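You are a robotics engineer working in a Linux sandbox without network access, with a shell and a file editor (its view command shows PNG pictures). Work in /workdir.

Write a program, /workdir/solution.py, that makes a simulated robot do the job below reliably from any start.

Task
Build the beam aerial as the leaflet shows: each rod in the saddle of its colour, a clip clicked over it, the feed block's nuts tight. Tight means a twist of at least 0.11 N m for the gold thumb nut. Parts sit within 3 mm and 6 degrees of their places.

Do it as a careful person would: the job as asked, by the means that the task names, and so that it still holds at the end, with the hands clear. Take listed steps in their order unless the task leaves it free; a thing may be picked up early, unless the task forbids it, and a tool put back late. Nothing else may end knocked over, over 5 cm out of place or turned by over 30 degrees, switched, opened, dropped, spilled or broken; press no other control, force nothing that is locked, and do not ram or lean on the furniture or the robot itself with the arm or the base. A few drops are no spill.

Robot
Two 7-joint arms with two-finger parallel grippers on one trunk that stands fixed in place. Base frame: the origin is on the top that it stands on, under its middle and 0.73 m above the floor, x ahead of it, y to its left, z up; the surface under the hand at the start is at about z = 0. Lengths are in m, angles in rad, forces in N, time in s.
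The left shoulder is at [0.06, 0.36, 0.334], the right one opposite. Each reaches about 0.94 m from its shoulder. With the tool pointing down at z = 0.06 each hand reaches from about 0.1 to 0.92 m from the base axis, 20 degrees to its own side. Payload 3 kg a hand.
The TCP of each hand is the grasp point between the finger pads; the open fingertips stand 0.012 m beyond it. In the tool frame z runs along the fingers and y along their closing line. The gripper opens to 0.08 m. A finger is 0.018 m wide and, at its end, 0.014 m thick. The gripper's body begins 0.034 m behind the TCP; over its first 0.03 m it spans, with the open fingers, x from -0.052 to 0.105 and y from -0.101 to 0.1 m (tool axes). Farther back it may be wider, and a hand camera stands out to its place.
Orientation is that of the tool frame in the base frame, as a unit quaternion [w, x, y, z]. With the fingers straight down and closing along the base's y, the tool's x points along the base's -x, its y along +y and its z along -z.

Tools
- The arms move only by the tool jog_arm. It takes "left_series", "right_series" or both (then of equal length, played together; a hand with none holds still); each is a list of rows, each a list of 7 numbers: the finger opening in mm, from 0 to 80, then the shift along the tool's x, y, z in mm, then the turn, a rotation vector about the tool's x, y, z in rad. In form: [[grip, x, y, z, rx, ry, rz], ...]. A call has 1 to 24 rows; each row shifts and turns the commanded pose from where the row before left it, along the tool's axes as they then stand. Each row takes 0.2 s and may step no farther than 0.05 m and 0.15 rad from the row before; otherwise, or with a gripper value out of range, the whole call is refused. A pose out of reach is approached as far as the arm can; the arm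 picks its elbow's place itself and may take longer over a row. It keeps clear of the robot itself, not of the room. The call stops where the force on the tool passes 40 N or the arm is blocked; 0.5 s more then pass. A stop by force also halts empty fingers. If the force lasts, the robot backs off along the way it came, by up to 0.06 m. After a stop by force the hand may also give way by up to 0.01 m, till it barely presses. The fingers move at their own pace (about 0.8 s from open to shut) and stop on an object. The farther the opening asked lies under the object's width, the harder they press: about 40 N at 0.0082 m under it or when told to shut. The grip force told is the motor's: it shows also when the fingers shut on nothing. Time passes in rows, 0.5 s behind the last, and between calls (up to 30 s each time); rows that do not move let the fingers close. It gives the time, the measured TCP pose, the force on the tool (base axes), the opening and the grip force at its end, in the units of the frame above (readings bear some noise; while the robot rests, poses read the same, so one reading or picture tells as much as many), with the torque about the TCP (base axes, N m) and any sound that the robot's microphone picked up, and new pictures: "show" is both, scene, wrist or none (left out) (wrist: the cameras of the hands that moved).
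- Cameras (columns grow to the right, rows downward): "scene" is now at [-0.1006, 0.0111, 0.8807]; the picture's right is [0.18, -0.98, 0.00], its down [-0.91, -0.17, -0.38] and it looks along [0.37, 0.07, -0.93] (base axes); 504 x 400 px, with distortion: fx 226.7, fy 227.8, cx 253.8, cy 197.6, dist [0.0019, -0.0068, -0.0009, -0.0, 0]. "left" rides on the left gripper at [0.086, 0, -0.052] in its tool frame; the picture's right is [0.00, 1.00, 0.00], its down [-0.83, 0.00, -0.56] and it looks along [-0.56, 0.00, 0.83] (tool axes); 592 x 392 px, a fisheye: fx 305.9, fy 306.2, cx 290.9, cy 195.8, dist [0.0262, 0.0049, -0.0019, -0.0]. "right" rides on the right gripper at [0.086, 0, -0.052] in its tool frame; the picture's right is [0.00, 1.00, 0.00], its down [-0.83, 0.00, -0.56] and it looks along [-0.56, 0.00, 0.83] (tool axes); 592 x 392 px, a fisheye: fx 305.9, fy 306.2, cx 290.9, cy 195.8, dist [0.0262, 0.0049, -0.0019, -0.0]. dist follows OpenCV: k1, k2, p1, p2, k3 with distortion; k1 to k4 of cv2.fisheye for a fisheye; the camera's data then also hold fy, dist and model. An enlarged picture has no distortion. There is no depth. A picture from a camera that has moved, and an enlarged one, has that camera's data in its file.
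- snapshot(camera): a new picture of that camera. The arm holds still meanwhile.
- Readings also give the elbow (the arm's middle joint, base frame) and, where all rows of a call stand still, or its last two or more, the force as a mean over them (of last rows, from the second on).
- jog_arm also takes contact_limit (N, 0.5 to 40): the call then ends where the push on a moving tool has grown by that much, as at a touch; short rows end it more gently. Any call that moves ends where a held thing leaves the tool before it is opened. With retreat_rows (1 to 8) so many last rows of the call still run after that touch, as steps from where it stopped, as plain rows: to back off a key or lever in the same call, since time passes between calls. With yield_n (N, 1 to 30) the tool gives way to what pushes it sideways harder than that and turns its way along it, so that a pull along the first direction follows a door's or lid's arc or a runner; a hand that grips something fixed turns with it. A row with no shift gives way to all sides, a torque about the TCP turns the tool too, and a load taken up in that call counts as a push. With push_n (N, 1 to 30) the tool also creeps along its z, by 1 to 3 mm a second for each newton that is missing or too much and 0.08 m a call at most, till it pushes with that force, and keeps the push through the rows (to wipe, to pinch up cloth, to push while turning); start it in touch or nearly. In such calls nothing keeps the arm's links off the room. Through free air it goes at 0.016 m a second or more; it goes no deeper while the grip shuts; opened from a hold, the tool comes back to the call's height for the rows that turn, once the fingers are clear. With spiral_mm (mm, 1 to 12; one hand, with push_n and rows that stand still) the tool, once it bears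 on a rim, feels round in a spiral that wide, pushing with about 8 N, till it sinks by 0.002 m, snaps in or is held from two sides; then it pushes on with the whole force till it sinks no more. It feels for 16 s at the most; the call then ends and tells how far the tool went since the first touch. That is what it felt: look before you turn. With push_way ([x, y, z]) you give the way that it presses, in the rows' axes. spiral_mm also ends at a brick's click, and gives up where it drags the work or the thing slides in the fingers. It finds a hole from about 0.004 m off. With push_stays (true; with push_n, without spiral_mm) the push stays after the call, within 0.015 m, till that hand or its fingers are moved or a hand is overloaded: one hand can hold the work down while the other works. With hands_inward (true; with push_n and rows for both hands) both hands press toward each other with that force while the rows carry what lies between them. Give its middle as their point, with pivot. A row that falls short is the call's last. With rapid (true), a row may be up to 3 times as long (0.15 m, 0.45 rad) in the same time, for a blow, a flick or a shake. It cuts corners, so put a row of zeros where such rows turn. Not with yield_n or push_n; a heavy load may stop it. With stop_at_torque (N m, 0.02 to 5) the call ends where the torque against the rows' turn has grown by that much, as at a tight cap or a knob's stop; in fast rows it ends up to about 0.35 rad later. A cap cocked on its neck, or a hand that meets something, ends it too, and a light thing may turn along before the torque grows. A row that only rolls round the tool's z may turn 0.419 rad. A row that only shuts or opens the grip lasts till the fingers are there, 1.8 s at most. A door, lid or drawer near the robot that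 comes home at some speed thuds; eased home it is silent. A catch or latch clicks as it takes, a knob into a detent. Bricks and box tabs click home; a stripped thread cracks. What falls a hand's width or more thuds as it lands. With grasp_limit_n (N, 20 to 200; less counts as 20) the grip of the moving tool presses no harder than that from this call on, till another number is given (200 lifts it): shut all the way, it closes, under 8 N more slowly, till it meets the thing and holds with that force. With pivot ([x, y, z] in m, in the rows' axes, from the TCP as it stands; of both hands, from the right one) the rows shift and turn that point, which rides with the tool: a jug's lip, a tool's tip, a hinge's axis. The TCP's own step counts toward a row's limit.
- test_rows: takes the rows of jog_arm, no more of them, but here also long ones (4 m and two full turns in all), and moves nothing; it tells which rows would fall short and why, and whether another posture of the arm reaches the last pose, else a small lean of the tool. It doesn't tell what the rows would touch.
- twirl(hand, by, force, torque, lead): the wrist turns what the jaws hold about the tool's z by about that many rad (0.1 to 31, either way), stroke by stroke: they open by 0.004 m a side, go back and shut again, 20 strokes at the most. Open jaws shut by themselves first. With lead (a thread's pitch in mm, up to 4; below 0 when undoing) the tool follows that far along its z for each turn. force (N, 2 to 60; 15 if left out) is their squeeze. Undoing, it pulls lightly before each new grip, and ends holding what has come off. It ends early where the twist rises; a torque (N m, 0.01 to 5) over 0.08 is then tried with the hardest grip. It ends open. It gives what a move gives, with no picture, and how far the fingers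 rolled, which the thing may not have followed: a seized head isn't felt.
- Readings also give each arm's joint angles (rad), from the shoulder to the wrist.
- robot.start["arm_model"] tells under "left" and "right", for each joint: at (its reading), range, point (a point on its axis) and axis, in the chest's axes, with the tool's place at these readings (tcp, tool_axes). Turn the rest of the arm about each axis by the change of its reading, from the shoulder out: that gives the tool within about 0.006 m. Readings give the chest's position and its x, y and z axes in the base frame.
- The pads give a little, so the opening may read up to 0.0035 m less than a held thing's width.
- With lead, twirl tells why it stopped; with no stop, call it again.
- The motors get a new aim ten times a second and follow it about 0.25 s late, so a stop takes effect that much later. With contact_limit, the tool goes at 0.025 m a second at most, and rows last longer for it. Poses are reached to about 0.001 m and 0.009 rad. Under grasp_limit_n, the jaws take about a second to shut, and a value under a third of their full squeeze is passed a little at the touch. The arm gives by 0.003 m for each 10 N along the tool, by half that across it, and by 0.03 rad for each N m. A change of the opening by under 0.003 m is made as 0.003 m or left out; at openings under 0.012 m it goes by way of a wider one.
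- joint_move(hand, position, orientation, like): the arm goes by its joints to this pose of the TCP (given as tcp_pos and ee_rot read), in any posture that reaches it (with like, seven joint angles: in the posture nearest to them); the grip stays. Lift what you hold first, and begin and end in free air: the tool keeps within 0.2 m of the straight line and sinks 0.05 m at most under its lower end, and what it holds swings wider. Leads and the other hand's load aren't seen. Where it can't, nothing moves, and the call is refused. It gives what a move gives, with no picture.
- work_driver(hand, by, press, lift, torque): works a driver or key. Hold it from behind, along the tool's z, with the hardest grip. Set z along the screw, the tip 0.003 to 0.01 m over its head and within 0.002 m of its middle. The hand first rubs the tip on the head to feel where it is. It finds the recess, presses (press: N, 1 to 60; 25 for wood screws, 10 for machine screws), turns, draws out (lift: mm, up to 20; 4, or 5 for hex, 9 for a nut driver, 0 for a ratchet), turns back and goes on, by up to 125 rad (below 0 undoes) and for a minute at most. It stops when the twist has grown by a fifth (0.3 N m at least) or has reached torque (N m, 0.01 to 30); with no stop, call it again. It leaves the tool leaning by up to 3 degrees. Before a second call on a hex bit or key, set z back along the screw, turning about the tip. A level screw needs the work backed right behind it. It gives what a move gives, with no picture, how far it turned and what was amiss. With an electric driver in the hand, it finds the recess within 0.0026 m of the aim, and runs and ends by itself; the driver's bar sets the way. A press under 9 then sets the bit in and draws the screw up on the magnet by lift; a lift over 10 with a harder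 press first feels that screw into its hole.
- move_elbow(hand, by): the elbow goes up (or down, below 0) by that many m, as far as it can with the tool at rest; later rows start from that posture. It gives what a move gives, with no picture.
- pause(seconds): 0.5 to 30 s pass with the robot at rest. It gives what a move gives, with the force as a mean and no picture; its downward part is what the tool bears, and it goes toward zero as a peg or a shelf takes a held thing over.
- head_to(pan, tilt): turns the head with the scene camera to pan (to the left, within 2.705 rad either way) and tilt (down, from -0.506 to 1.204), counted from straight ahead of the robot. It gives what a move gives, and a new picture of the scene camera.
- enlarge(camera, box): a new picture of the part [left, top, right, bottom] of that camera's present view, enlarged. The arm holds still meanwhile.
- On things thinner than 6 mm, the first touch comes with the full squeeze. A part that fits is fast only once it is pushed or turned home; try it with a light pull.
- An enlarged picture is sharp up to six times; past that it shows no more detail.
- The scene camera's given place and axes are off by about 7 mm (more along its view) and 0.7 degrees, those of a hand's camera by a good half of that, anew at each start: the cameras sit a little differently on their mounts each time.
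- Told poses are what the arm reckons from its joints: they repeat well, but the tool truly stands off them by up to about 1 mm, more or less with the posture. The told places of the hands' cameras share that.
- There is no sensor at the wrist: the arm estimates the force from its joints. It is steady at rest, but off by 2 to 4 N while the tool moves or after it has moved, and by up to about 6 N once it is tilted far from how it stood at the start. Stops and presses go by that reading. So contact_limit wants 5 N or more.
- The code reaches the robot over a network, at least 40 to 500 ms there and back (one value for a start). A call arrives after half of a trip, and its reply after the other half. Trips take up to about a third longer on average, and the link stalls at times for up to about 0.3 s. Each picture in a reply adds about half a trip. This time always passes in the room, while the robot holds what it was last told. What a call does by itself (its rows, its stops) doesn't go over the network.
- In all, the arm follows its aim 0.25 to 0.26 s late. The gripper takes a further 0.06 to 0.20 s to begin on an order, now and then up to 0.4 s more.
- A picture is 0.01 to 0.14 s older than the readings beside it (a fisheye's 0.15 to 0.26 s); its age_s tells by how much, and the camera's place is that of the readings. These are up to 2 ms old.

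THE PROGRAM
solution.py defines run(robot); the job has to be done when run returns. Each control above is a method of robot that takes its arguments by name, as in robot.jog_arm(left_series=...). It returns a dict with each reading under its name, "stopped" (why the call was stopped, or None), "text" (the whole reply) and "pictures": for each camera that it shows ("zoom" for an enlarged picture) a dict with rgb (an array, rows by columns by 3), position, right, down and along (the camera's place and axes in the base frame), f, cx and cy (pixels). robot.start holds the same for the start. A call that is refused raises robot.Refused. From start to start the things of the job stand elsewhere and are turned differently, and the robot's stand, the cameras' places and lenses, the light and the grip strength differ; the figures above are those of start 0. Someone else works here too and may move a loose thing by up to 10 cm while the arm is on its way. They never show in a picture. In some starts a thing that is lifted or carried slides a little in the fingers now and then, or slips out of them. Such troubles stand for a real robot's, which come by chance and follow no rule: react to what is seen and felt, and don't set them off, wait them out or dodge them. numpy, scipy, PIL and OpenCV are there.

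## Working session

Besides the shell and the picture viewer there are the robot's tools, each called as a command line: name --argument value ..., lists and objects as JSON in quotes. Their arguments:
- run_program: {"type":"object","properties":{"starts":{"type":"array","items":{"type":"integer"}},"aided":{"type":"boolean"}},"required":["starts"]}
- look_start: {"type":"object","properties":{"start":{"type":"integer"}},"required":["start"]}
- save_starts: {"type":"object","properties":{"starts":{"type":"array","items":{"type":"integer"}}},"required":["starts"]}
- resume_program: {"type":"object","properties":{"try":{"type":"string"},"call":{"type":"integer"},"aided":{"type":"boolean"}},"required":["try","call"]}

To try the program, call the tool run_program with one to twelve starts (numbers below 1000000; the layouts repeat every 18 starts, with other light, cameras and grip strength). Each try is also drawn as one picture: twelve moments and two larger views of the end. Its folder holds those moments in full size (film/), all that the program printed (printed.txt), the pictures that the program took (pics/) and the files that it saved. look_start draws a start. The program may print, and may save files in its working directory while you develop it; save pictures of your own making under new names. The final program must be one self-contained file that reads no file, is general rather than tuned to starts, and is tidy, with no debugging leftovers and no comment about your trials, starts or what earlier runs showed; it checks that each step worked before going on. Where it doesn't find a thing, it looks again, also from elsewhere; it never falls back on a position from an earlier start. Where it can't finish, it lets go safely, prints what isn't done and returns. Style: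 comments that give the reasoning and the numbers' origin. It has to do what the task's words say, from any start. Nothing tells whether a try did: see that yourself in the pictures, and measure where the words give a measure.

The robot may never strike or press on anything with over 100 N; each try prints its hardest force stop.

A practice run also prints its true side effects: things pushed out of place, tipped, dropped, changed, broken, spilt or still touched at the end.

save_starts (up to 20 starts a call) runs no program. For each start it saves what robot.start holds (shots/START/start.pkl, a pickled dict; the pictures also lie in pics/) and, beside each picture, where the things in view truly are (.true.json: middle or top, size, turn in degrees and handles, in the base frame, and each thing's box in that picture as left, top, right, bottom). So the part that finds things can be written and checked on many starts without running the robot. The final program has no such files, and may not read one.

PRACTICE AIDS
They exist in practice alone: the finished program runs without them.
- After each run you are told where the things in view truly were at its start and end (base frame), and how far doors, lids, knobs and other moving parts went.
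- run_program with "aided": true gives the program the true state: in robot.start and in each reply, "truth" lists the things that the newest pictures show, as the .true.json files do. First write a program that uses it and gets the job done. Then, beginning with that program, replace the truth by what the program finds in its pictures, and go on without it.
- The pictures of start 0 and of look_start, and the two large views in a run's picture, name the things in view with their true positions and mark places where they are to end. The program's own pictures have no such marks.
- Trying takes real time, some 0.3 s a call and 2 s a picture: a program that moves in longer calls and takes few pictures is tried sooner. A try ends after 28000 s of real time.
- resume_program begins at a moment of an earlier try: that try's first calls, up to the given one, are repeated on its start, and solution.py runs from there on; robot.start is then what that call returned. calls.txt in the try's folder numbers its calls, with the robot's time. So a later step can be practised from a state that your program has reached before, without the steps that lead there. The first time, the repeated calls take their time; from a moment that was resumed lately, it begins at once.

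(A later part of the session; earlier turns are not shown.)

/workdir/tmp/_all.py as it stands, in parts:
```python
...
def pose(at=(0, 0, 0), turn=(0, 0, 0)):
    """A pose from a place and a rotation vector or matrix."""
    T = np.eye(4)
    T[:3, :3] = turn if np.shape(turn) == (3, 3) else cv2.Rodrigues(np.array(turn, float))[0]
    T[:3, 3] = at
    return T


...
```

```bash
cd /workdir; wc -l runs/017_*/out.txt; cut -c1-210 runs/017_start1/out.txt | head -230
```

```text
   481 runs/017_start0/out.txt
   569 runs/017_start1/out.txt
   783 runs/017_start2/out.txt
   735 runs/017_start7/out.txt
  2568 total
[35 67s] found block 0.55 [0.4698 0.1326 0.007 ] [0. 0. 1.]
[35 67s] found red 0.52 [0.4032 0.4812 0.0069] [0. 0. 1.]
[35 67s] found orange 0.55 [ 0.3419 -0.3356  0.0069] [0. 0. 1.]
[35 67s] found yellow 0.6 [ 0.2147 -0.2094  0.0069] [0. 0. 1.]
[35 67s] found green 0.62 [0.3097 0.4157 0.0069] [0. 0. 1.]
[35 67s] found blue 0.66 [ 0.4516 -0.2263  0.0069] [0. 0. 1.]
[35 67s] found purple 0.67 [0.184  0.2894 0.0069] [0. 0. 1.]
[35 67s] found nut 0.68 [ 0.4352 -0.0632  0.0066] [0. 0. 1.]
[35 67s] found nut 0.58 [0.2732 0.0379 0.0066] [0. 0. 1.]
[35 67s] found clip 0.73 [ 0.2423 -0.2711  0.008 ] [0. 1. 0.]
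[35 67s] found clip 0.7 [0.0862 0.1349 0.008 ] [0. 1. 0.]
[35 67s] found clip 0.68 [ 0.3066 -0.2834  0.008 ] [0. 1. 0.]
[35 67s] found clip 0.63 [ 0.2101 -0.0059  0.008 ] [0. 1. 0.]
[35 67s] found clip 0.59 [ 0.4209 -0.0038  0.0079] [0. 1. 0.]
[38 93s]    . snapshot taken
[40 99s]    . snapshot taken
[42 105s]    . snapshot taken
[43 105s]    REFUSED joint_move it found no way there; nothing moved
[45 111s]    REFUSED joint_move it found no way there; nothing moved
[47 114s]    REFUSED joint_move it found no way there; nothing moved
[49 115s]    REFUSED joint_move it found no way there; nothing moved
[51 117s]    REFUSED joint_move it found no way there; nothing moved
[53 118s]    REFUSED joint_move it found no way there; nothing moved
[55 120s]    REFUSED joint_move it found no way there; nothing moved
[57 122s]    REFUSED joint_move it found no way there; nothing moved
[59 123s]    REFUSED joint_move it found no way there; nothing moved
[61 125s]    REFUSED joint_move it found no way there; nothing moved
[62 125s]    REFUSED joint_move it found no way there; nothing moved
[65 133s]    . snapshot taken
[65 133s] found clip 0.48 [0.3683 0.1628 0.008 ] [0. 1. 0.]
[65 133s] MOVE yellow left [ 0.1409 -0.1331  0.0069] 0.42 [ 0.2147 -0.2094  0.0069] [-0.309   0.0049 -0.9511]
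[67 139s] examine yellow left 0.57 (array([-0.1028,  0.1163,  0.    ]), array([0., 0., 1.]))
[67 139s] MOVE yellow left [ 0.1409 -0.1331  0.0069] -0.14 [ 0.2146 -0.2093  0.0069] [-0.309   0.0053 -0.9511]
[71 147s] grasp yellow 0.013 0.014 [-0.3065  0.0553  0.0517]
[76 158s]    . jog_arm stopped in row 3 (left hand): the force on the tool changed by as much as was asked; the commanded pose now lies on the row's line, as far along as the tool got
[76 158s] set down [-0.4803 -0.0458  0.0517]
[78 162s] MOVE blue left [0.5304 0.3473 0.0069] 0.22 [ 0.4516 -0.2263  0.0069] [-0.1006 -0.2385 -0.9659]
[81 166s] examine blue left 0.52 (array([-1.2019, -0.4562,  0.    ]), array([0., 0., 1.]))
[81 166s] MOVE blue left [0.5304 0.3473 0.0069] -0.18 [ 0.4504 -0.2267  0.0069] [-0.1019 -0.2379 -0.9659]
[85 173s] grasp blue 0.013 0.014 [-0.1057  0.1076  0.3501]
[90 185s]    . jog_arm stopped in row 3 (left hand): the force on the tool changed by as much as was asked; the commanded pose now lies on the row's line, as far along as the tool got
[90 185s] set down [-0.4838 -0.0494  0.4501]
[92 188s] MOVE purple right [ 0.5012 -0.3427  0.0069] 1.79 [0.184  0.2894 0.0069] [-0.2556 -0.0407 -0.9659]
[95 205s]    REFUSED joint_move it found no way there; nothing moved
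[97 207s]    REFUSED joint_move it found no way there; nothing moved
[99 209s]    REFUSED joint_move it found no way there; nothing moved
[101 211s]    REFUSED joint_move it found no way there; nothing moved
[103 212s]    REFUSED joint_move it found no way there; nothing moved
[105 214s]    REFUSED joint_move it found no way there; nothing moved
[107 216s]    REFUSED joint_move it found no way there; nothing moved
[109 217s]    REFUSED joint_move it found no way there; nothing moved
[111 219s]    REFUSED joint_move it found no way there; nothing moved
[113 220s]    REFUSED joint_move it found no way there; nothing moved
[113 220s] feed block: no way for the right arm
[113 220s] MOVE purple right [ 0.4713 -0.4327  0.0069] 0.89 [0.184  0.2894 0.0069] [-0.2556 -0.0407 -0.9659]
[114 220s]    REFUSED joint_move it found no way there; nothing moved
[116 226s]    REFUSED joint_move it found no way there; nothing moved
[118 228s]    REFUSED joint_move it found no way there; nothing moved
[120 229s]    REFUSED joint_move it found no way there; nothing moved
[122 231s]    REFUSED joint_move it found no way there; nothing moved
[124 232s]    REFUSED joint_move it found no way there; nothing moved
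[126 234s]    REFUSED joint_move it found no way there; nothing moved
[128 235s]    REFUSED joint_move it found no way there; nothing moved
[130 237s]    REFUSED joint_move it found no way there; nothing moved
[132 238s]    REFUSED joint_move it found no way there; nothing moved
[132 238s] feed block: no way for the right arm
[132 238s] MOVE purple right [ 0.4713 -0.4327  0.0069] 1.37 [0.184  0.2894 0.0069] [-0.4636 -0.0739 -0.8829]
[134 245s] examine purple right 0.51 (array([-1.9597,  1.1146,  0.    ]), array([0., 0., 1.]))
[134 245s] MOVE purple right [ 0.4713 -0.4327  0.0069] 1.08 [0.1821 0.2905 0.0069] [-0.4635 -0.0745 -0.8829]
[138 257s] grasp purple 0.0044 0.007 [ 0.2999 -0.5421 -0.0554]
[144 270s]    . jog_arm stopped in row 2 (right hand): the force on the tool changed by as much as was asked; the commanded pose now lies on the row's line, as far along as the tool got
[144 270s] set down [ 0.4482  0.0491 -2.8554]
[146 274s] MOVE nut right [0.1706 0.1969 0.0066] 0.14 [0.2732 0.0379 0.0066] [-0.  0. -1.]
[149 281s] examine nut right 0.58 (array([-0.6934,  0.4951,  0.    ]), array([0., 0., 1.]))
[149 281s] MOVE nut right [0.1706 0.1969 0.0066] -0.29 [0.2725 0.0384 0.0066] [-0.  0. -1.]
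[153 288s] grasp nut 0.0164 0.0175 [ 0.3645 -0.1917  0.2   ]
[157 297s]    . jog_arm stopped in row 2 (right hand): the force on the tool changed by as much as was asked; the commanded pose now lies on the row's line, as far along as the tool got
[157 297s] set down [ 0.0251  0.4536 -0.3   ]
[159 300s] MOVE clip left [0.4402 0.5272 0.008 ] 1.25 [ 0.2423 -0.2711  0.008 ] [-0. -0. -1.]
[164 318s] examine clip left 0.66 (array([-0.7814, -0.6961,  0.    ]), array([0., 1., 0.]))
[164 318s] MOVE clip left [0.4402 0.5272 0.008 ] 0.79 [ 0.2415 -0.2718  0.008 ] [-0.2454  0.0822 -0.9659]
[166 322s]    REFUSED joint_move it found no way there; nothing moved
[168 324s]    REFUSED joint_move it found no way there; nothing moved
[170 326s]    REFUSED joint_move it found no way there; nothing moved
[172 327s]    REFUSED joint_move it found no way there; nothing moved
[174 329s]    REFUSED joint_move it found no way there; nothing moved
[176 331s]    REFUSED joint_move it found no way there; nothing moved
[178 332s]    REFUSED joint_move it found no way there; nothing moved
[180 334s]    REFUSED joint_move it found no way there; nothing moved
[182 335s]    REFUSED joint_move it found no way there; nothing moved
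[184 337s]    REFUSED joint_move it found no way there; nothing moved
[184 337s] feed block: no way for the left arm
[184 337s] MOVE clip left [0.4402 0.5272 0.008 ] 0.74 [ 0.2415 -0.2718  0.008 ] [-0. -0. -1.]
[187 343s] examine clip left 0.68 (array([-0.0462,  0.2665,  0.    ]), array([0., 1., 0.]))
[187 343s] MOVE clip left [0.4402 0.5272 0.008 ] 0.88 [ 0.2414 -0.2716  0.008 ] [-0.2929  0.0986 -0.9511]
[189 347s]    REFUSED joint_move it found no way there; nothing moved
[191 349s]    REFUSED joint_move it found no way there; nothing moved
[193 351s]    REFUSED joint_move it found no way there; nothing moved
[195 352s]    REFUSED joint_move it found no way there; nothing moved
[197 354s]    REFUSED joint_move it found no way there; nothing moved
[199 356s]    REFUSED joint_move it found no way there; nothing moved
[201 357s]    REFUSED joint_move it found no way there; nothing moved
[203 359s]    REFUSED joint_move it found no way there; nothing moved
[205 360s]    REFUSED joint_move it found no way there; nothing moved
[207 362s]    REFUSED joint_move it found no way there; nothing moved
[207 362s] feed block: no way for the left arm
[207 362s] MOVE clip left [0.4402 0.5272 0.008 ] 0.77 [ 0.2414 -0.2716  0.008 ] [-0. -0. -1.]
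[210 368s] examine clip left 0.7 (array([-0.0016, -0.1183,  0.    ]), array([0., 1., 0.]))
[210 368s] MOVE clip left [0.4402 0.5272 0.008 ] 0.3 [ 0.2414 -0.2717  0.008 ] [-0. -0. -1.]
[214 377s] grasp clip 0.0034 0.020560000000000002 [-0.2251 -0.3188 -0.1   ]
[219 390s]    . jog_arm stopped in row 3 (left hand): the force on the tool changed by as much as was asked; the commanded pose now lies on the row's line, as far along as the tool got
[219 390s] set down [-0.0155 -0.1401 -0.2   ]
[221 393s] MOVE clip left [0.4704 0.3173 0.0079] 0.16 [ 0.4209 -0.0038  0.0079] [-0. -0. -1.]
[224 399s] examine clip left 0.4 (array([-0.1795, -0.1962,  0.    ]), array([0., 1., 0.]))
[224 399s] MOVE clip left [0.4704 0.3173 0.0079] -0.3 [ 0.4207 -0.004   0.0079] [-0. -0. -1.]
[228 408s] grasp clip 0.0265 0.0272 [-0.048   0.1399 -0.1   ]
[232 416s]    . jog_arm stopped in row 3 (left hand): the force on the tool changed by as much as was asked; the commanded pose now lies on the row's line, as far along as the tool got
[232 416s] set down [-0.0441 -0.0729 -0.2   ]
[234 420s] MOVE clip left [0.5305 0.2873 0.008 ] 1.73 [0.3683 0.1628 0.008 ] [-0.556   0.1299 -0.821 ]
[236 429s] examine clip left 0.53 (array([ 1.5047, -0.0926,  0.    ]), array([0., 1., 0.]))
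[236 429s] MOVE clip left [0.4104 0.3472 0.008 ] 1.1 [0.3698 0.1627 0.008 ] [-0.336   0.0102 -0.9418]
[238 432s] examine clip left 0.58 (array([-0.5103, -0.0681,  0.    ]), array([0., 1., 0.]))
[238 432s] MOVE clip left [0.5305 0.2873 0.008 ] 1.13 [0.3693 0.1626 0.008 ] [-0.5559  0.1305 -0.821 ]
[242 443s] grasp clip 0.0185 0.020560000000000002 [0.5916 0.0802 0.7069]
[245 450s]    . joint_move stopped (left hand): the held thing left the tool; the commanded pose is now the measured one
[245 450s] feed block: the part slipped out of the fingers
[245 450s] MOVE block left seat 0.34 [0.4698 0.1326 0.007 ] [ 0. -0. -1.]
[247 452s] examine block left 0.73 (array([0.388 , 0.2385, 0.    ]), array([0., 0., 1.]))
[247 452s] MOVE block left seat -0.02 [0.4702 0.1329 0.007 ] [ 0. -0. -1.]
[251 460s] grasp block 0.0275 0.028 [-0.0564 -0.1689  0.15  ]
[255 467s]   boom 0.75 [-0.0718 -0.1206  0.028 ] -0.0397974963122382
[255 467s]   grip 0.88 [ 0.6818  1.0116 -0.2793] [ 0.1303 -0.3184  0.5044] | slid 0.88 [ 0.7235  1.0406 -0.3235] [ 0.0894 -0.3065  0.46  ]
[256 472s]    . jog_arm stopped in row 13 (left hand): the force on the tool changed by as much as was asked; the commanded pose now lies on the row's line, as far along as the tool got
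[256 472s]   lowered block 0.5 [-0.3252  0.0807]
[259 474s]   boom 0.72 [ 0.4599 -0.0958 -0.1462] -0.05144297300987825
[259 474s]   in place block [0.86, 0.91] [-0.6443  0.4318 -0.234 ] 0.6
[259 474s] BUILT feed block
[259 474s] MOVE nut right seat 0.7 [0.1706 0.1969 0.0066] [ 0.  0. -1.]
[264 488s] examine nut right 0.48 (array([ 0.9543, -1.0926,  0.    ]), array([0., 0., 1.]))
[264 488s] MOVE nut right seat -0.27 [0.1715 0.1959 0.0066] [ 0.  0. -1.]
[268 496s] grasp nut 0.016 0.0175 [ 0.1708 -0.2538  0.25  ]
[272 501s]   boom 0.65 [ 0.7087 -0.33   -0.5858] -0.0039346983410835324
[272 501s]   grip 0.82 [-0.4824 -1.2675  0.0908] [-0.1959 -0.076  -0.    ] | slid 0.83 [-0.7694 -1.4141  0.2812] [ 0.0138 -0.387  -0.    ]
[273 504s]    . jog_arm stopped in row 8 (right hand): the force on the tool changed by as much as was asked; the commanded pose now lies on the row's line, as far along as the tool got
[273 504s]   lowered nut -0.0 [0.1341 0.4187]
[274 556s]    . twirl fingers rolled: 14.992 | strokes: 6
[275 616s]    . twirl fingers rolled: 14.992 | strokes: 6
[276 662s]    . twirl fingers rolled: 8.081 | strokes: 5 | stopped: the twist at the wrist rose to the torque asked for
[279 664s]   boom 0.67 [ 0.7412 -0.0014 -0.1539] 0.062475300384475026
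[279 664s]   in place nut [0.7, 0.72] [-0.2856  0.4317 -0.1041] 1.5
[279 664s] BUILT thumb nut 1
[279 664s] MOVE nut right seat 0.15 [ 0.4352 -0.0632  0.0066] [ 0.  0. -1.]
[281 668s] examine nut right 0.5 (array([0.2344, 0.9383, 0.    ]), array([0., 0., 1.]))
[281 668s] MOVE nut right seat -0.23 [ 0.4355 -0.0623  0.0066] [ 0.  0. -1.]
[285 676s] grasp nut 0.017 0.0175 [ 0.2303 -0.0921  0.25  ]
[289 682s]   boom 0.68 [ 0.4132  0.2039 -0.5763] -0.027355665401717643
[289 682s]   grip 0.76 [-0.1183 -0.9858  0.344 ] [-0.0483  0.7199  0.    ] | slid 0.76 [-0.1082 -0.9877  0.3592] [0.0365 1.3502 0.0004]
[290 685s]    . jog_arm stopped in row 8 (right hand): the force on the tool changed by as much as was asked; the commanded pose now lies on the row's line, as far along as the tool got
[290 685s]   lowered nut -0.1 [-0.1451  0.7497]
[291 737s]    . twirl fingers rolled: 14.992 | strokes: 6
[292 798s]    . twirl fingers rolled: 14.992 | strokes: 6
[293 845s]    . twirl fingers rolled: 7.941 | strokes: 5 | stopped: the twist at the wrist rose to the torque asked for
[296 848s]   boom 0.7 [0.4821 0.8476 0.03  ] 0.010253784676425808
[296 848s]   in place nut [0.75, 0.77] [-0.3225  0.2967 -0.6488] 1.0
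[296 848s] BUILT thumb nut 2
[296 848s] MOVE red left seat 1.69 [0.4032 0.4812 0.0069] [ 0. -0. -1.]
[300 859s] examine red left 0.48 (array([1.0513, 1.1627, 0.    ]), array([0., 0., 1.]))
[300 859s] MOVE red left seat 0.82 [0.4043 0.4824 0.0069] [ 0. -0. -1.]
[304 866s] grasp red 0.013 0.014 [-0.5789  0.0017 -0.2   ]
[307 872s]    REFUSED joint_move it found no way there; nothing moved
[309 874s]    REFUSED joint_move it found no way there; nothing moved
[311 876s]    REFUSED joint_move it found no way there; nothing moved
[312 876s]    REFUSED joint_move it found no way there; nothing moved
[314 878s]    REFUSED joint_move it found no way there; nothing moved
[315 878s]    REFUSED joint_move it found no way there; nothing moved
[316 878s]    REFUSED joint_move it found no way there; nothing moved
[317 878s]    REFUSED joint_move it found no way there; nothing moved
[318 878s]    REFUSED joint_move it found no way there; nothing moved
[319 878s]    REFUSED joint_move it found no way there; nothing moved
[324 892s]    . jog_arm stopped in row 2 (left hand): the force on the tool changed by as much as was asked; the commanded pose now lies on the row's line, as far along as the tool got
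[324 892s] set down [ 0.0211  0.3017 -3.    ]
[326 895s] red rod: no way for the left arm
[326 895s] MOVE red left seat 0.81 [0.4043 0.4824 0.0069] [ 0. -0. -1.]
[327 895s] examine red left 0.45 (array([ 0.4658, -0.4232,  0.    ]), array([0., 0., 1.]))
[327 895s] MOVE red left seat 0.81 [0.4047 0.482  0.0069] [ 0. -0. -1.]
[331 903s] grasp red 0.013 0.014 [-0.3447  0.0249  0.    ]
[334 908s]    REFUSED joint_move it found no way there; nothing moved
[336 910s]    REFUSED joint_move it found no way there; nothing moved
[338 913s]    REFUSED joint_move it found no way there; nothing moved
[339 913s]    REFUSED joint_move it found no way there; nothing moved
[340 913s]    REFUSED joint_move it found no way there; nothing moved
[342 915s]    REFUSED joint_move it found no way there; nothing moved
[343 915s]    REFUSED joint_move it found no way there; nothing moved
[344 915s]    REFUSED joint_move it found no way there; nothing moved
[345 915s]    REFUSED joint_move it found no way there; nothing moved
[346 915s]    REFUSED joint_move it found no way there; nothing moved
[351 928s]    . jog_arm stopped in row 2 (left hand): the force on the tool changed by as much as was asked; the commanded pose now lies on the row's line, as far along as the tool got
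[351 928s] set down [ 0.3553 -0.4751 -2.9   ]
[353 932s] red rod: no way for the left arm
[353 932s] MOVE red left seat 0.91 [0.4047 0.482  0.0069] [ 0. -0. -1.]
[354 932s] examine red left 0.49 (array([ 0.4495, -1.0087,  0.    ]), array([0., 0., 1.]))
[354 932s] MOVE red left seat 0.91 [0.4052 0.481  0.0069] [ 0. -0. -1.]
[358 939s] grasp red 0.013 0.014 [-0.7942  0.8336 -0.3   ]
[363 951s]   boom 0.53 [ 0.0557 -0.4977 -0.0132] -0.008253687174735696
[363 951s]   grip 0.89 [ 0.0427 -0.9138 -0.3615] [0.062  0.3275 0.0158] | slid 0.87 [ 0.6945 -0.9231 -0.7215] [0.0806 0.5552 0.0109]
[364 955s]    . jog_arm stopped in row 9 (left hand): the force on the tool changed by as much as was asked; the commanded pose now lies on the row's line, as far along as the tool got
[364 955s]   lowered red 0.6 [ 0.0319 -0.0995]
[367 958s]   boom 0.55 [ 0.1114 -0.3953 -0.0915] -0.033158633236069504
[367 958s]   in place red [0.83, 0.83] [ 0.0379 -0.2646  0.0586] 2.0
[367 958s] BUILT red rod
[367 958s] MOVE orange left seat 0.39 [ 0.3419 -0.3356  0.0069] [-0. -0. -1.]
[371 966s] examine orange left 0.57 (array([-1.3457,  0.0709,  0.    ]), array([0., 0., 1.]))
[371 966s] MOVE orange left seat -0.11 [ 0.3406 -0.3355  0.0069] [-0. -0. -1.]
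[375 972s] grasp orange 0.013 0.014 [0.0205 0.3253 0.2   ]
[379 980s]   boom 0.69 [-0.4265 -0.0047  0.1296] -0.019201668494221898
[379 980s]   grip 0.79 [-0.3305  1.2311 -0.4487] [0.0261 1.6306 0.024 ] | slid 0.78 [ 0.0587  1.2288 -0.7125] [0.0195 2.0503 0.0186]
[380 984s]    . jog_arm stopped in row 9 (left hand): the force on the tool changed by as much as was asked; the commanded pose now lies on the row's line, as far along as the tool got
[380 984s]   lowered orange 0.6 [ 0.0903 -0.4315]
[383 987s]   boom 0.69 [-0.0609 -0.1045 -0.0099] 0.0007670985622548419
[383 987s]   in place orange [0.88, 0.81] [-0.4608 -0.1133 -0.0125] 2.0
[383 987s] BUILT orange rod
[383 987s] MOVE yellow left seat 0.28 [ 0.1409 -0.1331  0.0069] [-0.  0. -1.]
[386 991s] examine yellow left 0.57 (array([ 2.0638, -1.4651,  0.    ]), array([0., 0., 1.]))
[386 991s] MOVE yellow left seat -0.12 [ 0.143  -0.1346  0.0069] [-0.  0. -1.]
[390 998s] grasp yellow 0.013 0.014 [-0.0979  0.4512 -0.1   ]
[394 1005s]   boom 0.69 [-0.1828  0.2264  0.1025] -0.027772996740519907
[394 1005s]   grip 0.77 [-0.3512  1.22   -0.1387] [0.1055 1.6535 0.0001] | slid 0.78 [-0.2931  1.2235 -0.1849] [ 0.0836  2.0431 -0.0054]
[395 1008s]    . jog_arm stopped in row 9 (left hand): the force on the tool changed by as much as was asked; the commanded pose now lies on the row's line, as far along as the tool got
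[395 1008s]   lowered yellow 0.0 [ 0.3462 -0.2176]
[398 1011s]   boom 0.68 [-0.1597 -0.1351  0.0978] -0.031422618512653606
```

```bash
cd /workdir; cat > tmp/o.sh <<'E'
#!/bin/sh
# usage: o.sh RUN [from to]  compact view of out.txt
grep -v "changed by as much\|snapshot taken" /workdir/runs/$1/out.txt | awk -v a=${2:-0} -v b=${3:-99999} '{k=substr($1,2)+0; if (k>=a && k<=b) print}' | awk '/REFUSED joint_move/{n++; next} {if(n){print "      (" n " refusals)"; n=0} print}' | sed 's/array//g; s/  */ /g; s/\([0-9]\.[0-9][0-9][0-9]\)[0-9]*/\1/g; s/the commanded pose.*//' | cut -c1-190
E
chmod +x tmp/o.sh; tmp/o.sh 017_start1 399 | grep -v "boom 0\|  grip\|lowered\| grip 0.[6-9]"
```

```text
[401 1016s] examine green left 0.51 (([0.859, 0.471, 0. ]), ([0., 0., 1.]))
[401 1016s] MOVE green left [0.410 0.437 0.006] 0.07 [0.310 0.416 0.006] [-0.464 0.066 -0.882]
[405 1024s] grasp green 0.013 0.014 [ 0.087 -0.407 0.144]
[409 1032s] set down [-0.001 0.391 -0.155]
[411 1035s] MOVE green left seat 0.24 [0.410 0.437 0.006] [-0. 0. -1.]
[413 1037s] examine green left 0.54 (([-0.683, -0.521, 0. ]), ([0., 0., 1.]))
[413 1037s] MOVE green left seat -0.12 [0.409 0.436 0.006] [-0. 0. -1.]
[417 1044s] grasp green 0.013 0.014 [-0.329 0.113 0. ]
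[425 1058s] in place green [0.85, 0.73] [ 0.098 0.043 -0.055] 1.9
[425 1058s] BUILT green rod
[425 1058s] MOVE blue left seat 0.28 [0.530 0.347 0.006] [-0. 0. -1.]
[429 1065s] examine blue left 0.62 (([-0.770, -0.872 , 0. ]), ([0., 0., 1.]))
[429 1065s] MOVE blue left seat -0.15 [0.529 0.346 0.006] [-0. 0. -1.]
[433 1073s] grasp blue 0.013 0.014 [0.058 0.233 0.3 ]
[442 1089s] in place blue [0.8, 0.74] [-0.448 -0.033 -0.199] 1.9
[442 1089s] BUILT blue rod
[442 1089s] MOVE purple right seat 1.34 [ 0.471 -0.432 0.006] [ 0. 0. -1.]
[447 1102s] examine purple right 0.57 (([-0.227, -0.613, -0. ]), ([0., 0., 1.]))
[447 1102s] MOVE purple right seat 0.48 [ 0.471 -0.433 0.006] [ 0. 0. -1.]
[451 1110s] grasp purple 0.013 0.014 [0.166 0.239 0.4 ]
[457 1124s] . jog_arm stops so far: 1, the hardest at 44 N | stopped in row 9 (right hand): the force on the tool passed its limit at 44 N (the readings are from after the stop); 
[458 1126s] . jog_arm stops so far: 1, the hardest at 44 N
[459 1127s] . jog_arm stops so far: 1, the hardest at 44 N
[461 1131s] . jog_arm stops so far: 2, the hardest at 57 N | stopped in row 9 (right hand): the force on the tool passed its limit at 57 N (the readings are from after the stop); 
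[462 1132s] . jog_arm stops so far: 2, the hardest at 57 N
[463 1134s] . jog_arm stops so far: 2, the hardest at 57 N
[464 1134s] in place purple [0.77, 0.75] [-0.268 0.344 0.397 ] 0.9
[464 1134s] BUILT purple rod
[464 1134s] MOVE clip left [0.500 0.347 0.010] 1.35 [0.470 0.317 0.007] [-0.465 0.181 -0.866 ]
[465 1139s] . joint_move stops so far: 2, the hardest at 57 N
[466 1144s] . joint_move stops so far: 2, the hardest at 57 N
[467 1147s] . joint_move stops so far: 2, the hardest at 57 N
[468 1147s] examine clip left 0.17 (([ 2.997, -2.308, 2.31 ]), ([ 0., 0., -1.]))
[469 1147s] clip on the red rod: the clip part isn't where it was seen
[469 1147s] MOVE clip right [0.110 0.166 0.010] 0.81 [0.086 0.134 0.008 ] [-0.657 -0.392 -0.642]
[470 1154s] . joint_move stops so far: 2, the hardest at 57 N
[471 1159s] . joint_move stops so far: 2, the hardest at 57 N
 (1 refusals)
[473 1162s] . joint_move stops so far: 2, the hardest at 57 N
 (1 refusals)
[475 1164s] . joint_move stops so far: 2, the hardest at 57 N
 (1 refusals)
[477 1166s] . joint_move stops so far: 2, the hardest at 57 N
 (1 refusals)
[479 1168s] . joint_move stops so far: 2, the hardest at 57 N
 (1 refusals)
[481 1169s] . joint_move stops so far: 2, the hardest at 57 N
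 (1 refusals)
[483 1171s] . joint_move stops so far: 2, the hardest at 57 N
 (1 refusals)
[485 1172s] . joint_move stops so far: 2, the hardest at 57 N
 (1 refusals)
[487 1174s] . joint_move stops so far: 2, the hardest at 57 N
 (1 refusals)
[489 1175s] . joint_move stops so far: 2, the hardest at 57 N
 (1 refusals)
[490 1175s] clip on the red rod: no way for the right arm
[490 1175s] MOVE clip right [ 0.501 -0.342 0.010] 0.55 [0.086 0.134 0.008 ] [-0.429 -0.256 -0.866 ]
[491 1180s] . joint_move stops so far: 2, the hardest at 57 N
[492 1183s] . joint_move stops so far: 2, the hardest at 57 N
[493 1183s] examine clip right 0.53 (([-0.862 , 0.465, 0. ]), ([0., 1., 0.]))
[493 1183s] MOVE clip right [0.140 0.136 0.008 ] -0.16 [0.085 0.135 0.008 ] [-0.220 -0.134 -0.965]
[494 1185s] . jog_arm stops so far: 2, the hardest at 57 N
[495 1187s] . jog_arm stops so far: 2, the hardest at 57 N
[496 1189s] . jog_arm stops so far: 2, the hardest at 57 N
[497 1190s] . jog_arm stops so far: 2, the hardest at 57 N
[497 1190s] grasp clip 0.026 0.027 [0.220 0.269 0.350]
[498 1192s] . jog_arm stops so far: 2, the hardest at 57 N
[499 1194s] . joint_move stops so far: 2, the hardest at 57 N
[500 1195s] . jog_arm stops so far: 2, the hardest at 57 N
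[501 1198s] set down [0.534 0.577 0.350]
[502 1199s] . jog_arm stops so far: 2, the hardest at 57 N
[503 1201s] . jog_arm stops so far: 2, the hardest at 57 N
[503 1201s] MOVE clip right [ 0.501 -0.342 0.010] -0.04 [0.140 0.136 0.008 ] [-0.426 -0.260 -0.866 ]
[504 1203s] . joint_move stops so far: 2, the hardest at 57 N
[505 1203s] examine clip right 0.58 (([0.247, 0.203, 0. ]), ([0., 1., 0.]))
[505 1203s] MOVE clip right [ 0.501 -0.342 0.010] -0.06 [0.140 0.137 0.008 ] [-0.425 -0.263 -0.866 ]
[506 1205s] . jog_arm stops so far: 2, the hardest at 57 N
[507 1207s] . jog_arm stops so far: 2, the hardest at 57 N
[508 1210s] . jog_arm stops so far: 2, the hardest at 57 N
[509 1211s] . jog_arm stops so far: 2, the hardest at 57 N
[509 1211s] grasp clip 0.026 0.027 [ 0.389 -0.105 0.5 ]
[510 1213s] . jog_arm stops so far: 2, the hardest at 57 N
[511 1216s] . joint_move stops so far: 2, the hardest at 57 N
[512 1220s] . joint_move stops so far: 2, the hardest at 57 N
[513 1222s] . jog_arm stops so far: 2, the hardest at 57 N
[514 1224s] set down [0.097 0.177 0.527 ]
[515 1225s] . jog_arm stops so far: 2, the hardest at 57 N
[516 1227s] . jog_arm stops so far: 2, the hardest at 57 N
[516 1227s] MOVE clip right seat 0.27 [ 0.501 -0.342 0.010] [ 0. 0. -1.]
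[517 1230s] . joint_move stops so far: 2, the hardest at 57 N
[518 1232s] . joint_move stops so far: 2, the hardest at 57 N
[519 1232s] examine clip right 0.71 (([-0.426, -2.626, -0. ]), ([0., 0., 1.]))
[519 1232s] MOVE clip right seat -0.19 [ 0.500 -0.345 0.010] [ 0. 0. -1.]
[520 1234s] . jog_arm stops so far: 2, the hardest at 57 N
[521 1236s] . jog_arm stops so far: 2, the hardest at 57 N
[522 1238s] . jog_arm stops so far: 2, the hardest at 57 N
[523 1239s] . jog_arm stops so far: 2, the hardest at 57 N
[523 1239s] grasp clip 0.026 0.027 [ 0.464 -0.279 -0.1 ]
[524 1241s] . jog_arm stops so far: 2, the hardest at 57 N
[525 1244s] . joint_move stops so far: 2, the hardest at 57 N
[526 1247s] . joint_move stops so far: 2, the hardest at 57 N
[527 1250s] . jog_arm stops so far: 2, the hardest at 57 N
[528 1250s] in place red [0.8, 0.87] [-0.057 -0.822 0.583] 0.9
[530 1256s] . jog_arm heard: snap | stops so far: 2, the hardest at 57 N
[531 1258s] . jog_arm stops so far: 2, the hardest at 57 N
[532 1260s] . jog_arm stops so far: 2, the hardest at 57 N
[533 1261s] . jog_arm stops so far: 2, the hardest at 57 N
[534 1261s] in place clip [0.75, 0.73] [-0.112 0.035 0.023] 0.4
[534 1261s] BUILT clip on the red rod
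[534 1261s] MOVE clip right [ 0.501 -0.342 0.010] 0.38 [ 0.306 -0.283 0.008 ] [-0.633 0.431 -0.642]
[535 1263s] . jog_arm stops so far: 2, the hardest at 57 N
[536 1266s] . joint_move stops so far: 2, the hardest at 57 N
[537 1268s] . joint_move stops so far: 2, the hardest at 57 N
[538 1268s] examine clip right 0.67 (([-0.294, 1.526, 0. ]), ([0., 1., 0.]))
[538 1268s] MOVE clip right [ 0.501 -0.342 0.010] -0.14 [ 0.306 -0.281 0.008 ] [-0.630 0.435 -0.642]
[539 1270s] . jog_arm stops so far: 2, the hardest at 57 N
[540 1272s] . jog_arm stops so far: 2, the hardest at 57 N
[541 1274s] . jog_arm stops so far: 2, the hardest at 57 N
[542 1275s] . jog_arm stops so far: 2, the hardest at 57 N
[542 1275s] grasp clip 0.026 0.027 [0.219 0.358 0.4 ]
[543 1277s] . jog_arm stops so far: 2, the hardest at 57 N
[544 1280s] . joint_move stops so far: 2, the hardest at 57 N
[545 1283s] . joint_move stops so far: 2, the hardest at 57 N
[546 1285s] . jog_arm stops so far: 2, the hardest at 57 N
[547 1287s] set down [-0.134 0.239 0.427 ]
[548 1288s] . jog_arm stops so far: 2, the hardest at 57 N
[549 1291s] . jog_arm stops so far: 2, the hardest at 57 N
[549 1291s] MOVE clip right seat 0.33 [ 0.501 -0.342 0.010] [ 0. -0. -1.]
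[550 1295s] . joint_move stops so far: 2, the hardest at 57 N
[551 1295s] examine clip right 0.73 (([-2.613 , 0.125, -0. ]), ([0., 0., 1.]))
[551 1295s] MOVE clip right seat -0.19 [ 0.498 -0.342 0.010] [ 0. -0. -1.]
[552 1297s] . jog_arm stops so far: 2, the hardest at 57 N
[553 1299s] . jog_arm stops so far: 2, the hardest at 57 N
[554 1301s] . jog_arm stops so far: 2, the hardest at 57 N
[555 1302s] . jog_arm stops so far: 2, the hardest at 57 N
[555 1302s] grasp clip 0.026 0.027 [0.150 0.368 0.1 ]
[556 1304s] . jog_arm stops so far: 2, the hardest at 57 N
[557 1307s] . joint_move stops so far: 2, the hardest at 57 N
[558 1309s] . jog_arm stops so far: 2, the hardest at 57 N
[559 1309s] in place orange [0.78, 0.78] [-0.443 -0.275 0.378] 2.3
[561 1315s] . jog_arm heard: snap | stops so far: 2, the hardest at 57 N
[562 1317s] . jog_arm stops so far: 2, the hardest at 57 N
[563 1318s] . jog_arm stops so far: 2, the hardest at 57 N
[564 1320s] . jog_arm stops so far: 2, the hardest at 57 N
[565 1320s] in place clip [0.84, 0.85] [ 0.102 -0.014 0.080] 0.6
[565 1320s] BUILT clip on the orange rod
[565 1320s] MOVE clip left [0.440 0.527 0.010] 1.19 [0.440 0.527 0.008 ] [ 0.006 0.766 -0.642]
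[566 1322s] . jog_arm stops so far: 2, the hardest at 57 N
[567 1325s] . joint_move stops so far: 2, the hardest at 57 N
[568 1328s] . joint_move stops so far: 2, the hardest at 57 N
[569 1332s] . joint_move stops so far: 2, the hardest at 57 N
[570 1332s] examine clip left 0.72 (([2.592, 5.400, 0. ]), ([0., 1., 0.]))
[570 1332s] MOVE clip left [0.440 0.527 0.010] 0.31 [0.442 0.532 0.008 ] [ 0.000 0.766 -0.642]
[571 1335s] . jog_arm stops so far: 2, the hardest at 57 N
[572 1336s] . jog_arm stops so far: 2, the hardest at 57 N
[573 1338s] . jog_arm stops so far: 2, the hardest at 57 N
[574 1340s] . jog_arm stops so far: 2, the hardest at 57 N
[574 1340s] grasp clip 0.026 0.027 [0.096 0.759 0.7 ]
[575 1342s] . jog_arm stops so far: 2, the hardest at 57 N
[576 1347s] . joint_move stops so far: 2, the hardest at 57 N
[577 1348s] . jog_arm stops so far: 2, the hardest at 57 N
[578 1351s] set down [0.620 0.886 2.527 ]
[579 1352s] . jog_arm stops so far: 2, the hardest at 57 N
[580 1354s] . jog_arm stops so far: 2, the hardest at 57 N
[580 1354s] MOVE clip left seat 0.21 [0.440 0.527 0.010] [-0. -0. -1.]
[581 1356s] . joint_move stops so far: 2, the hardest at 57 N
[582 1356s] examine clip left 0.63 (([ 3.093, 0.942, -0. ]), ([0., 0., 1.]))
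[582 1356s] MOVE clip left seat -0.16 [0.443 0.528 0.010] [-0. -0. -1.]
[583 1359s] . jog_arm stops so far: 2, the hardest at 57 N
[584 1360s] . jog_arm stops so far: 2, the hardest at 57 N
[585 1362s] . jog_arm stops so far: 2, the hardest at 57 N
[586 1364s] . jog_arm stops so far: 2, the hardest at 57 N
[586 1364s] grasp clip 0.026 0.027 [0.191 0.317 0.7 ]
[587 1366s] . jog_arm stops so far: 2, the hardest at 57 N
[588 1369s] . joint_move stops so far: 2, the hardest at 57 N
[589 1371s] . jog_arm stops so far: 2, the hardest at 57 N
[590 1371s] in place yellow [0.87, 0.88] [-0.220 -0.252 0.177 ] 2.0
[592 1377s] . jog_arm heard: snap | stops so far: 2, the hardest at 57 N
[593 1379s] . jog_arm stops so far: 2, the hardest at 57 N
[594 1380s] . jog_arm stops so far: 2, the hardest at 57 N
[595 1382s] . jog_arm stops so far: 2, the hardest at 57 N
[596 1382s] in place clip [0.79, 0.84] [-0.074 -0.111 0.114] 1.1
[596 1382s] BUILT clip on the yellow rod
[596 1382s] MOVE clip left [0.500 0.347 0.008 ] 0.81 [ 0.210 -0.005 0.008 ] [ 0.329 0.069 -0.941]
[597 1384s] . jog_arm stops so far: 2, the hardest at 57 N
[598 1388s] . joint_move stops so far: 2, the hardest at 57 N
[599 1388s] examine clip left 0.59 (([-0.859, -1.099, 0. ]), ([0., 1., 0.]))
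[599 1388s] MOVE clip left [0.500 0.347 0.008 ] 0.35 [ 0.209 -0.007 0.008 ] [ 0.328 0.070 -0.941]
[600 1390s] . jog_arm stops so far: 2, the hardest at 57 N
[601 1392s] . jog_arm stops so far: 2, the hardest at 57 N
[602 1394s] . jog_arm stops so far: 2, the hardest at 57 N
[603 1395s] . jog_arm stops so far: 2, the hardest at 57 N
[603 1395s] grasp clip 0.026 0.027 [-0.397 0.751 0.548]
[604 1397s] . jog_arm stops so far: 2, the hardest at 57 N
[605 1401s] . joint_move stops so far: 2, the hardest at 57 N
[606 1403s] . jog_arm stops so far: 2, the hardest at 57 N
[607 1405s] set down [-0.039 1.219 0.348]
[608 1407s] . jog_arm stops so far: 2, the hardest at 57 N
[609 1409s] . jog_arm stops so far: 2, the hardest at 57 N
[609 1409s] MOVE clip left [0.560 0.347 0.010] 0.37 [0.500 0.347 0.008 ] [-0.407 -0.289 -0.866 ]
[610 1412s] . joint_move stops so far: 2, the hardest at 57 N
[611 1414s] . joint_move stops so far: 2, the hardest at 57 N
[612 1414s] examine clip left 0.44 (([2.819, 0.378, 0. ]), ([0., 1., 0.]))
[612 1414s] MOVE clip left [0.560 0.347 0.010] -0.08 [0.503 0.347 0.008 ] [-0.402 -0.297 -0.866 ]
[613 1417s] . jog_arm stops so far: 2, the hardest at 57 N
[614 1419s] . jog_arm stops so far: 2, the hardest at 57 N
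[615 1420s] . jog_arm stops so far: 2, the hardest at 57 N
[616 1422s] . jog_arm stops so far: 2, the hardest at 57 N
[616 1422s] grasp clip 0.026 0.027 [0.477 0.938 0.2 ]
[617 1424s] . jog_arm stops so far: 2, the hardest at 57 N
[618 1432s] . joint_move stops so far: 2, the hardest at 57 N
[619 1434s] . jog_arm stops so far: 2, the hardest at 57 N
[620 1436s] set down [-0.036 0.270 1.827 ]
[621 1437s] . jog_arm stops so far: 2, the hardest at 57 N
[622 1440s] . jog_arm stops so far: 2, the hardest at 57 N
[622 1440s] MOVE clip left seat 0.38 [0.560 0.347 0.010] [-0. 0. -1.]
[623 1444s] . joint_move stops so far: 2, the hardest at 57 N
[624 1444s] examine clip left 0.7 (([-2.067, 0.574, -0. ]), ([0., 0., 1.]))
[624 1444s] MOVE clip left seat -0.16 [0.558 0.347 0.010] [ 0. -0. -1.]
[625 1446s] . jog_arm stops so far: 2, the hardest at 57 N
[626 1448s] . jog_arm stops so far: 2, the hardest at 57 N
[627 1450s] . jog_arm stops so far: 2, the hardest at 57 N
[628 1451s] . jog_arm stops so far: 2, the hardest at 57 N
[628 1451s] grasp clip 0.026 0.027 [-0.244 0.554 0.1 ]
[629 1453s] . jog_arm stops so far: 2, the hardest at 57 N
[630 1456s] . joint_move stops so far: 2, the hardest at 57 N
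[631 1459s] . jog_arm stops so far: 2, the hardest at 57 N
[632 1459s] in place green [0.84, 0.86] [ 0.087 -0.259 0.359] 2.0
[634 1465s] . jog_arm heard: snap | stops so far: 2, the hardest at 57 N
[635 1466s] . jog_arm stops so far: 2, the hardest at 57 N
[636 1468s] . jog_arm stops so far: 2, the hardest at 57 N
[637 1469s] . jog_arm stops so far: 2, the hardest at 57 N
[638 1469s] in place clip [0.89, 0.86] [-0.003 -0.054 -0.076] 0.7
[638 1469s] BUILT clip on the green rod
[639 1472s] . jog_arm stops so far: 2, the hardest at 57 N
[640 1476s] . joint_move stops so far: 2, the hardest at 57 N
[642 1481s] . joint_move stops so far: 2, the hardest at 57 N
[643 1481s] found clip 0.57 [0.470 0.315 0.008 ] [0. 1. 0.]
[643 1481s] MOVE clip left [0.500 0.347 0.010] 1.01 [0.470 0.315 0.008 ] [-0.463 0.188 -0.866 ]
[644 1489s] . joint_move stops so far: 2, the hardest at 57 N
[645 1489s] examine clip left 0.15 (([-2.502, 1.561, 0. ]), ([0., 1., 0.]))
[646 1489s] clip on the blue rod: the clip part isn't where it was seen
[647 1494s] . joint_move stops so far: 2, the hardest at 57 N
[648 1497s] . joint_move stops so far: 2, the hardest at 57 N
[650 1502s] . joint_move stops so far: 2, the hardest at 57 N
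[652 1507s] . joint_move stops so far: 2, the hardest at 57 N
[653 1509s] . head_to stops so far: 2, the hardest at 57 N
[661 1509s] found clip 0.69 [ 0.405 -0.014 0.008 ] [0. 1. 0.]
[661 1509s] MOVE clip right [ 0.471 -0.342 0.008 ] 2.06 [ 0.405 -0.014 0.008 ] [-0.362 0.081 -0.928]
[662 1526s] . joint_move stops so far: 2, the hardest at 57 N
[663 1528s] . joint_move stops so far: 2, the hardest at 57 N
[664 1528s] examine clip right 0.46 (([-0.189, 2.336, 0. ]), ([0., 1., 0.]))
[664 1528s] MOVE clip right [ 0.471 -0.342 0.008 ] 1.58 [ 0.404 -0.011 0.008 ] [-0.358 0.095 -0.928]
[665 1535s] . jog_arm stops so far: 2, the hardest at 57 N
[666 1537s] . jog_arm stops so far: 2, the hardest at 57 N
[667 1539s] . jog_arm stops so far: 2, the hardest at 57 N
[668 1541s] . jog_arm stops so far: 2, the hardest at 57 N
[668 1541s] grasp clip 0.001 0.027 [ 0.285 -0.382 0.762]
[669 1542s] . jog_arm stops so far: 2, the hardest at 57 N
[670 1544s] . jog_arm stops so far: 2, the hardest at 57 N
[670 1544s] clip on the blue rod: the jaws didn't shut on the part as they should
[670 1544s] MOVE clip right [ 0.471 -0.342 0.008 ] 1.58 [ 0.404 -0.011 0.008 ] [-0.358 0.095 -0.928]
[671 1544s] examine clip right 0.48 (([-11.450, -6.055, 0. ]), ([0., 1., 0.]))
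[671 1544s] MOVE clip right [ 0.471 -0.312 0.008 ] 1.61 [ 0.393 -0.018 0.008 ] [-0.338 0.151 -0.928]
[672 1557s] . jog_arm stops so far: 2, the hardest at 57 N
[673 1560s] . jog_arm stops so far: 2, the hardest at 57 N
[674 1562s] . jog_arm stops so far: 2, the hardest at 57 N
[675 1564s] . jog_arm stops so far: 2, the hardest at 57 N
[675 1564s] grasp clip 0.001 0.027 [0.455 0.208 0.562]
[676 1565s] . jog_arm stops so far: 2, the hardest at 57 N
[677 1567s] . jog_arm stops so far: 2, the hardest at 57 N
[677 1567s] clip on the blue rod: the jaws didn't shut on the part as they should
[677 1567s] MOVE clip right [ 0.471 -0.312 0.008 ] 1.6 [ 0.393 -0.018 0.008 ] [-0.338 0.151 -0.928]
[678 1567s] examine clip right 0.41 (([-12.263, -2.736, -0. ]), ([0., 1., 0.]))
[678 1567s] clip on the blue rod: seen from close by, the part lies too awkwardly
[678 1567s] clip on the blue rod: neither hand can get at the part
[678 1567s] clip on the purple rod: neither hand can get at the part
[678 1567s] clip on the purple rod: neither hand can get at the part
[678 1567s] clip on the blue rod: neither hand can get at the part
[678 1567s] clip on the blue rod: neither hand can get at the part
[678 1567s] clip on the purple rod: neither hand can get at the part
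[678 1567s] clip on the purple rod: neither hand can get at the part
[679 1605s] . joint_move stops so far: 2, the hardest at 57 N
[680 1608s] . joint_move stops so far: 2, the hardest at 57 N
[680 1608s] Not done: clip on the blue rod, clip on the purple rod
```

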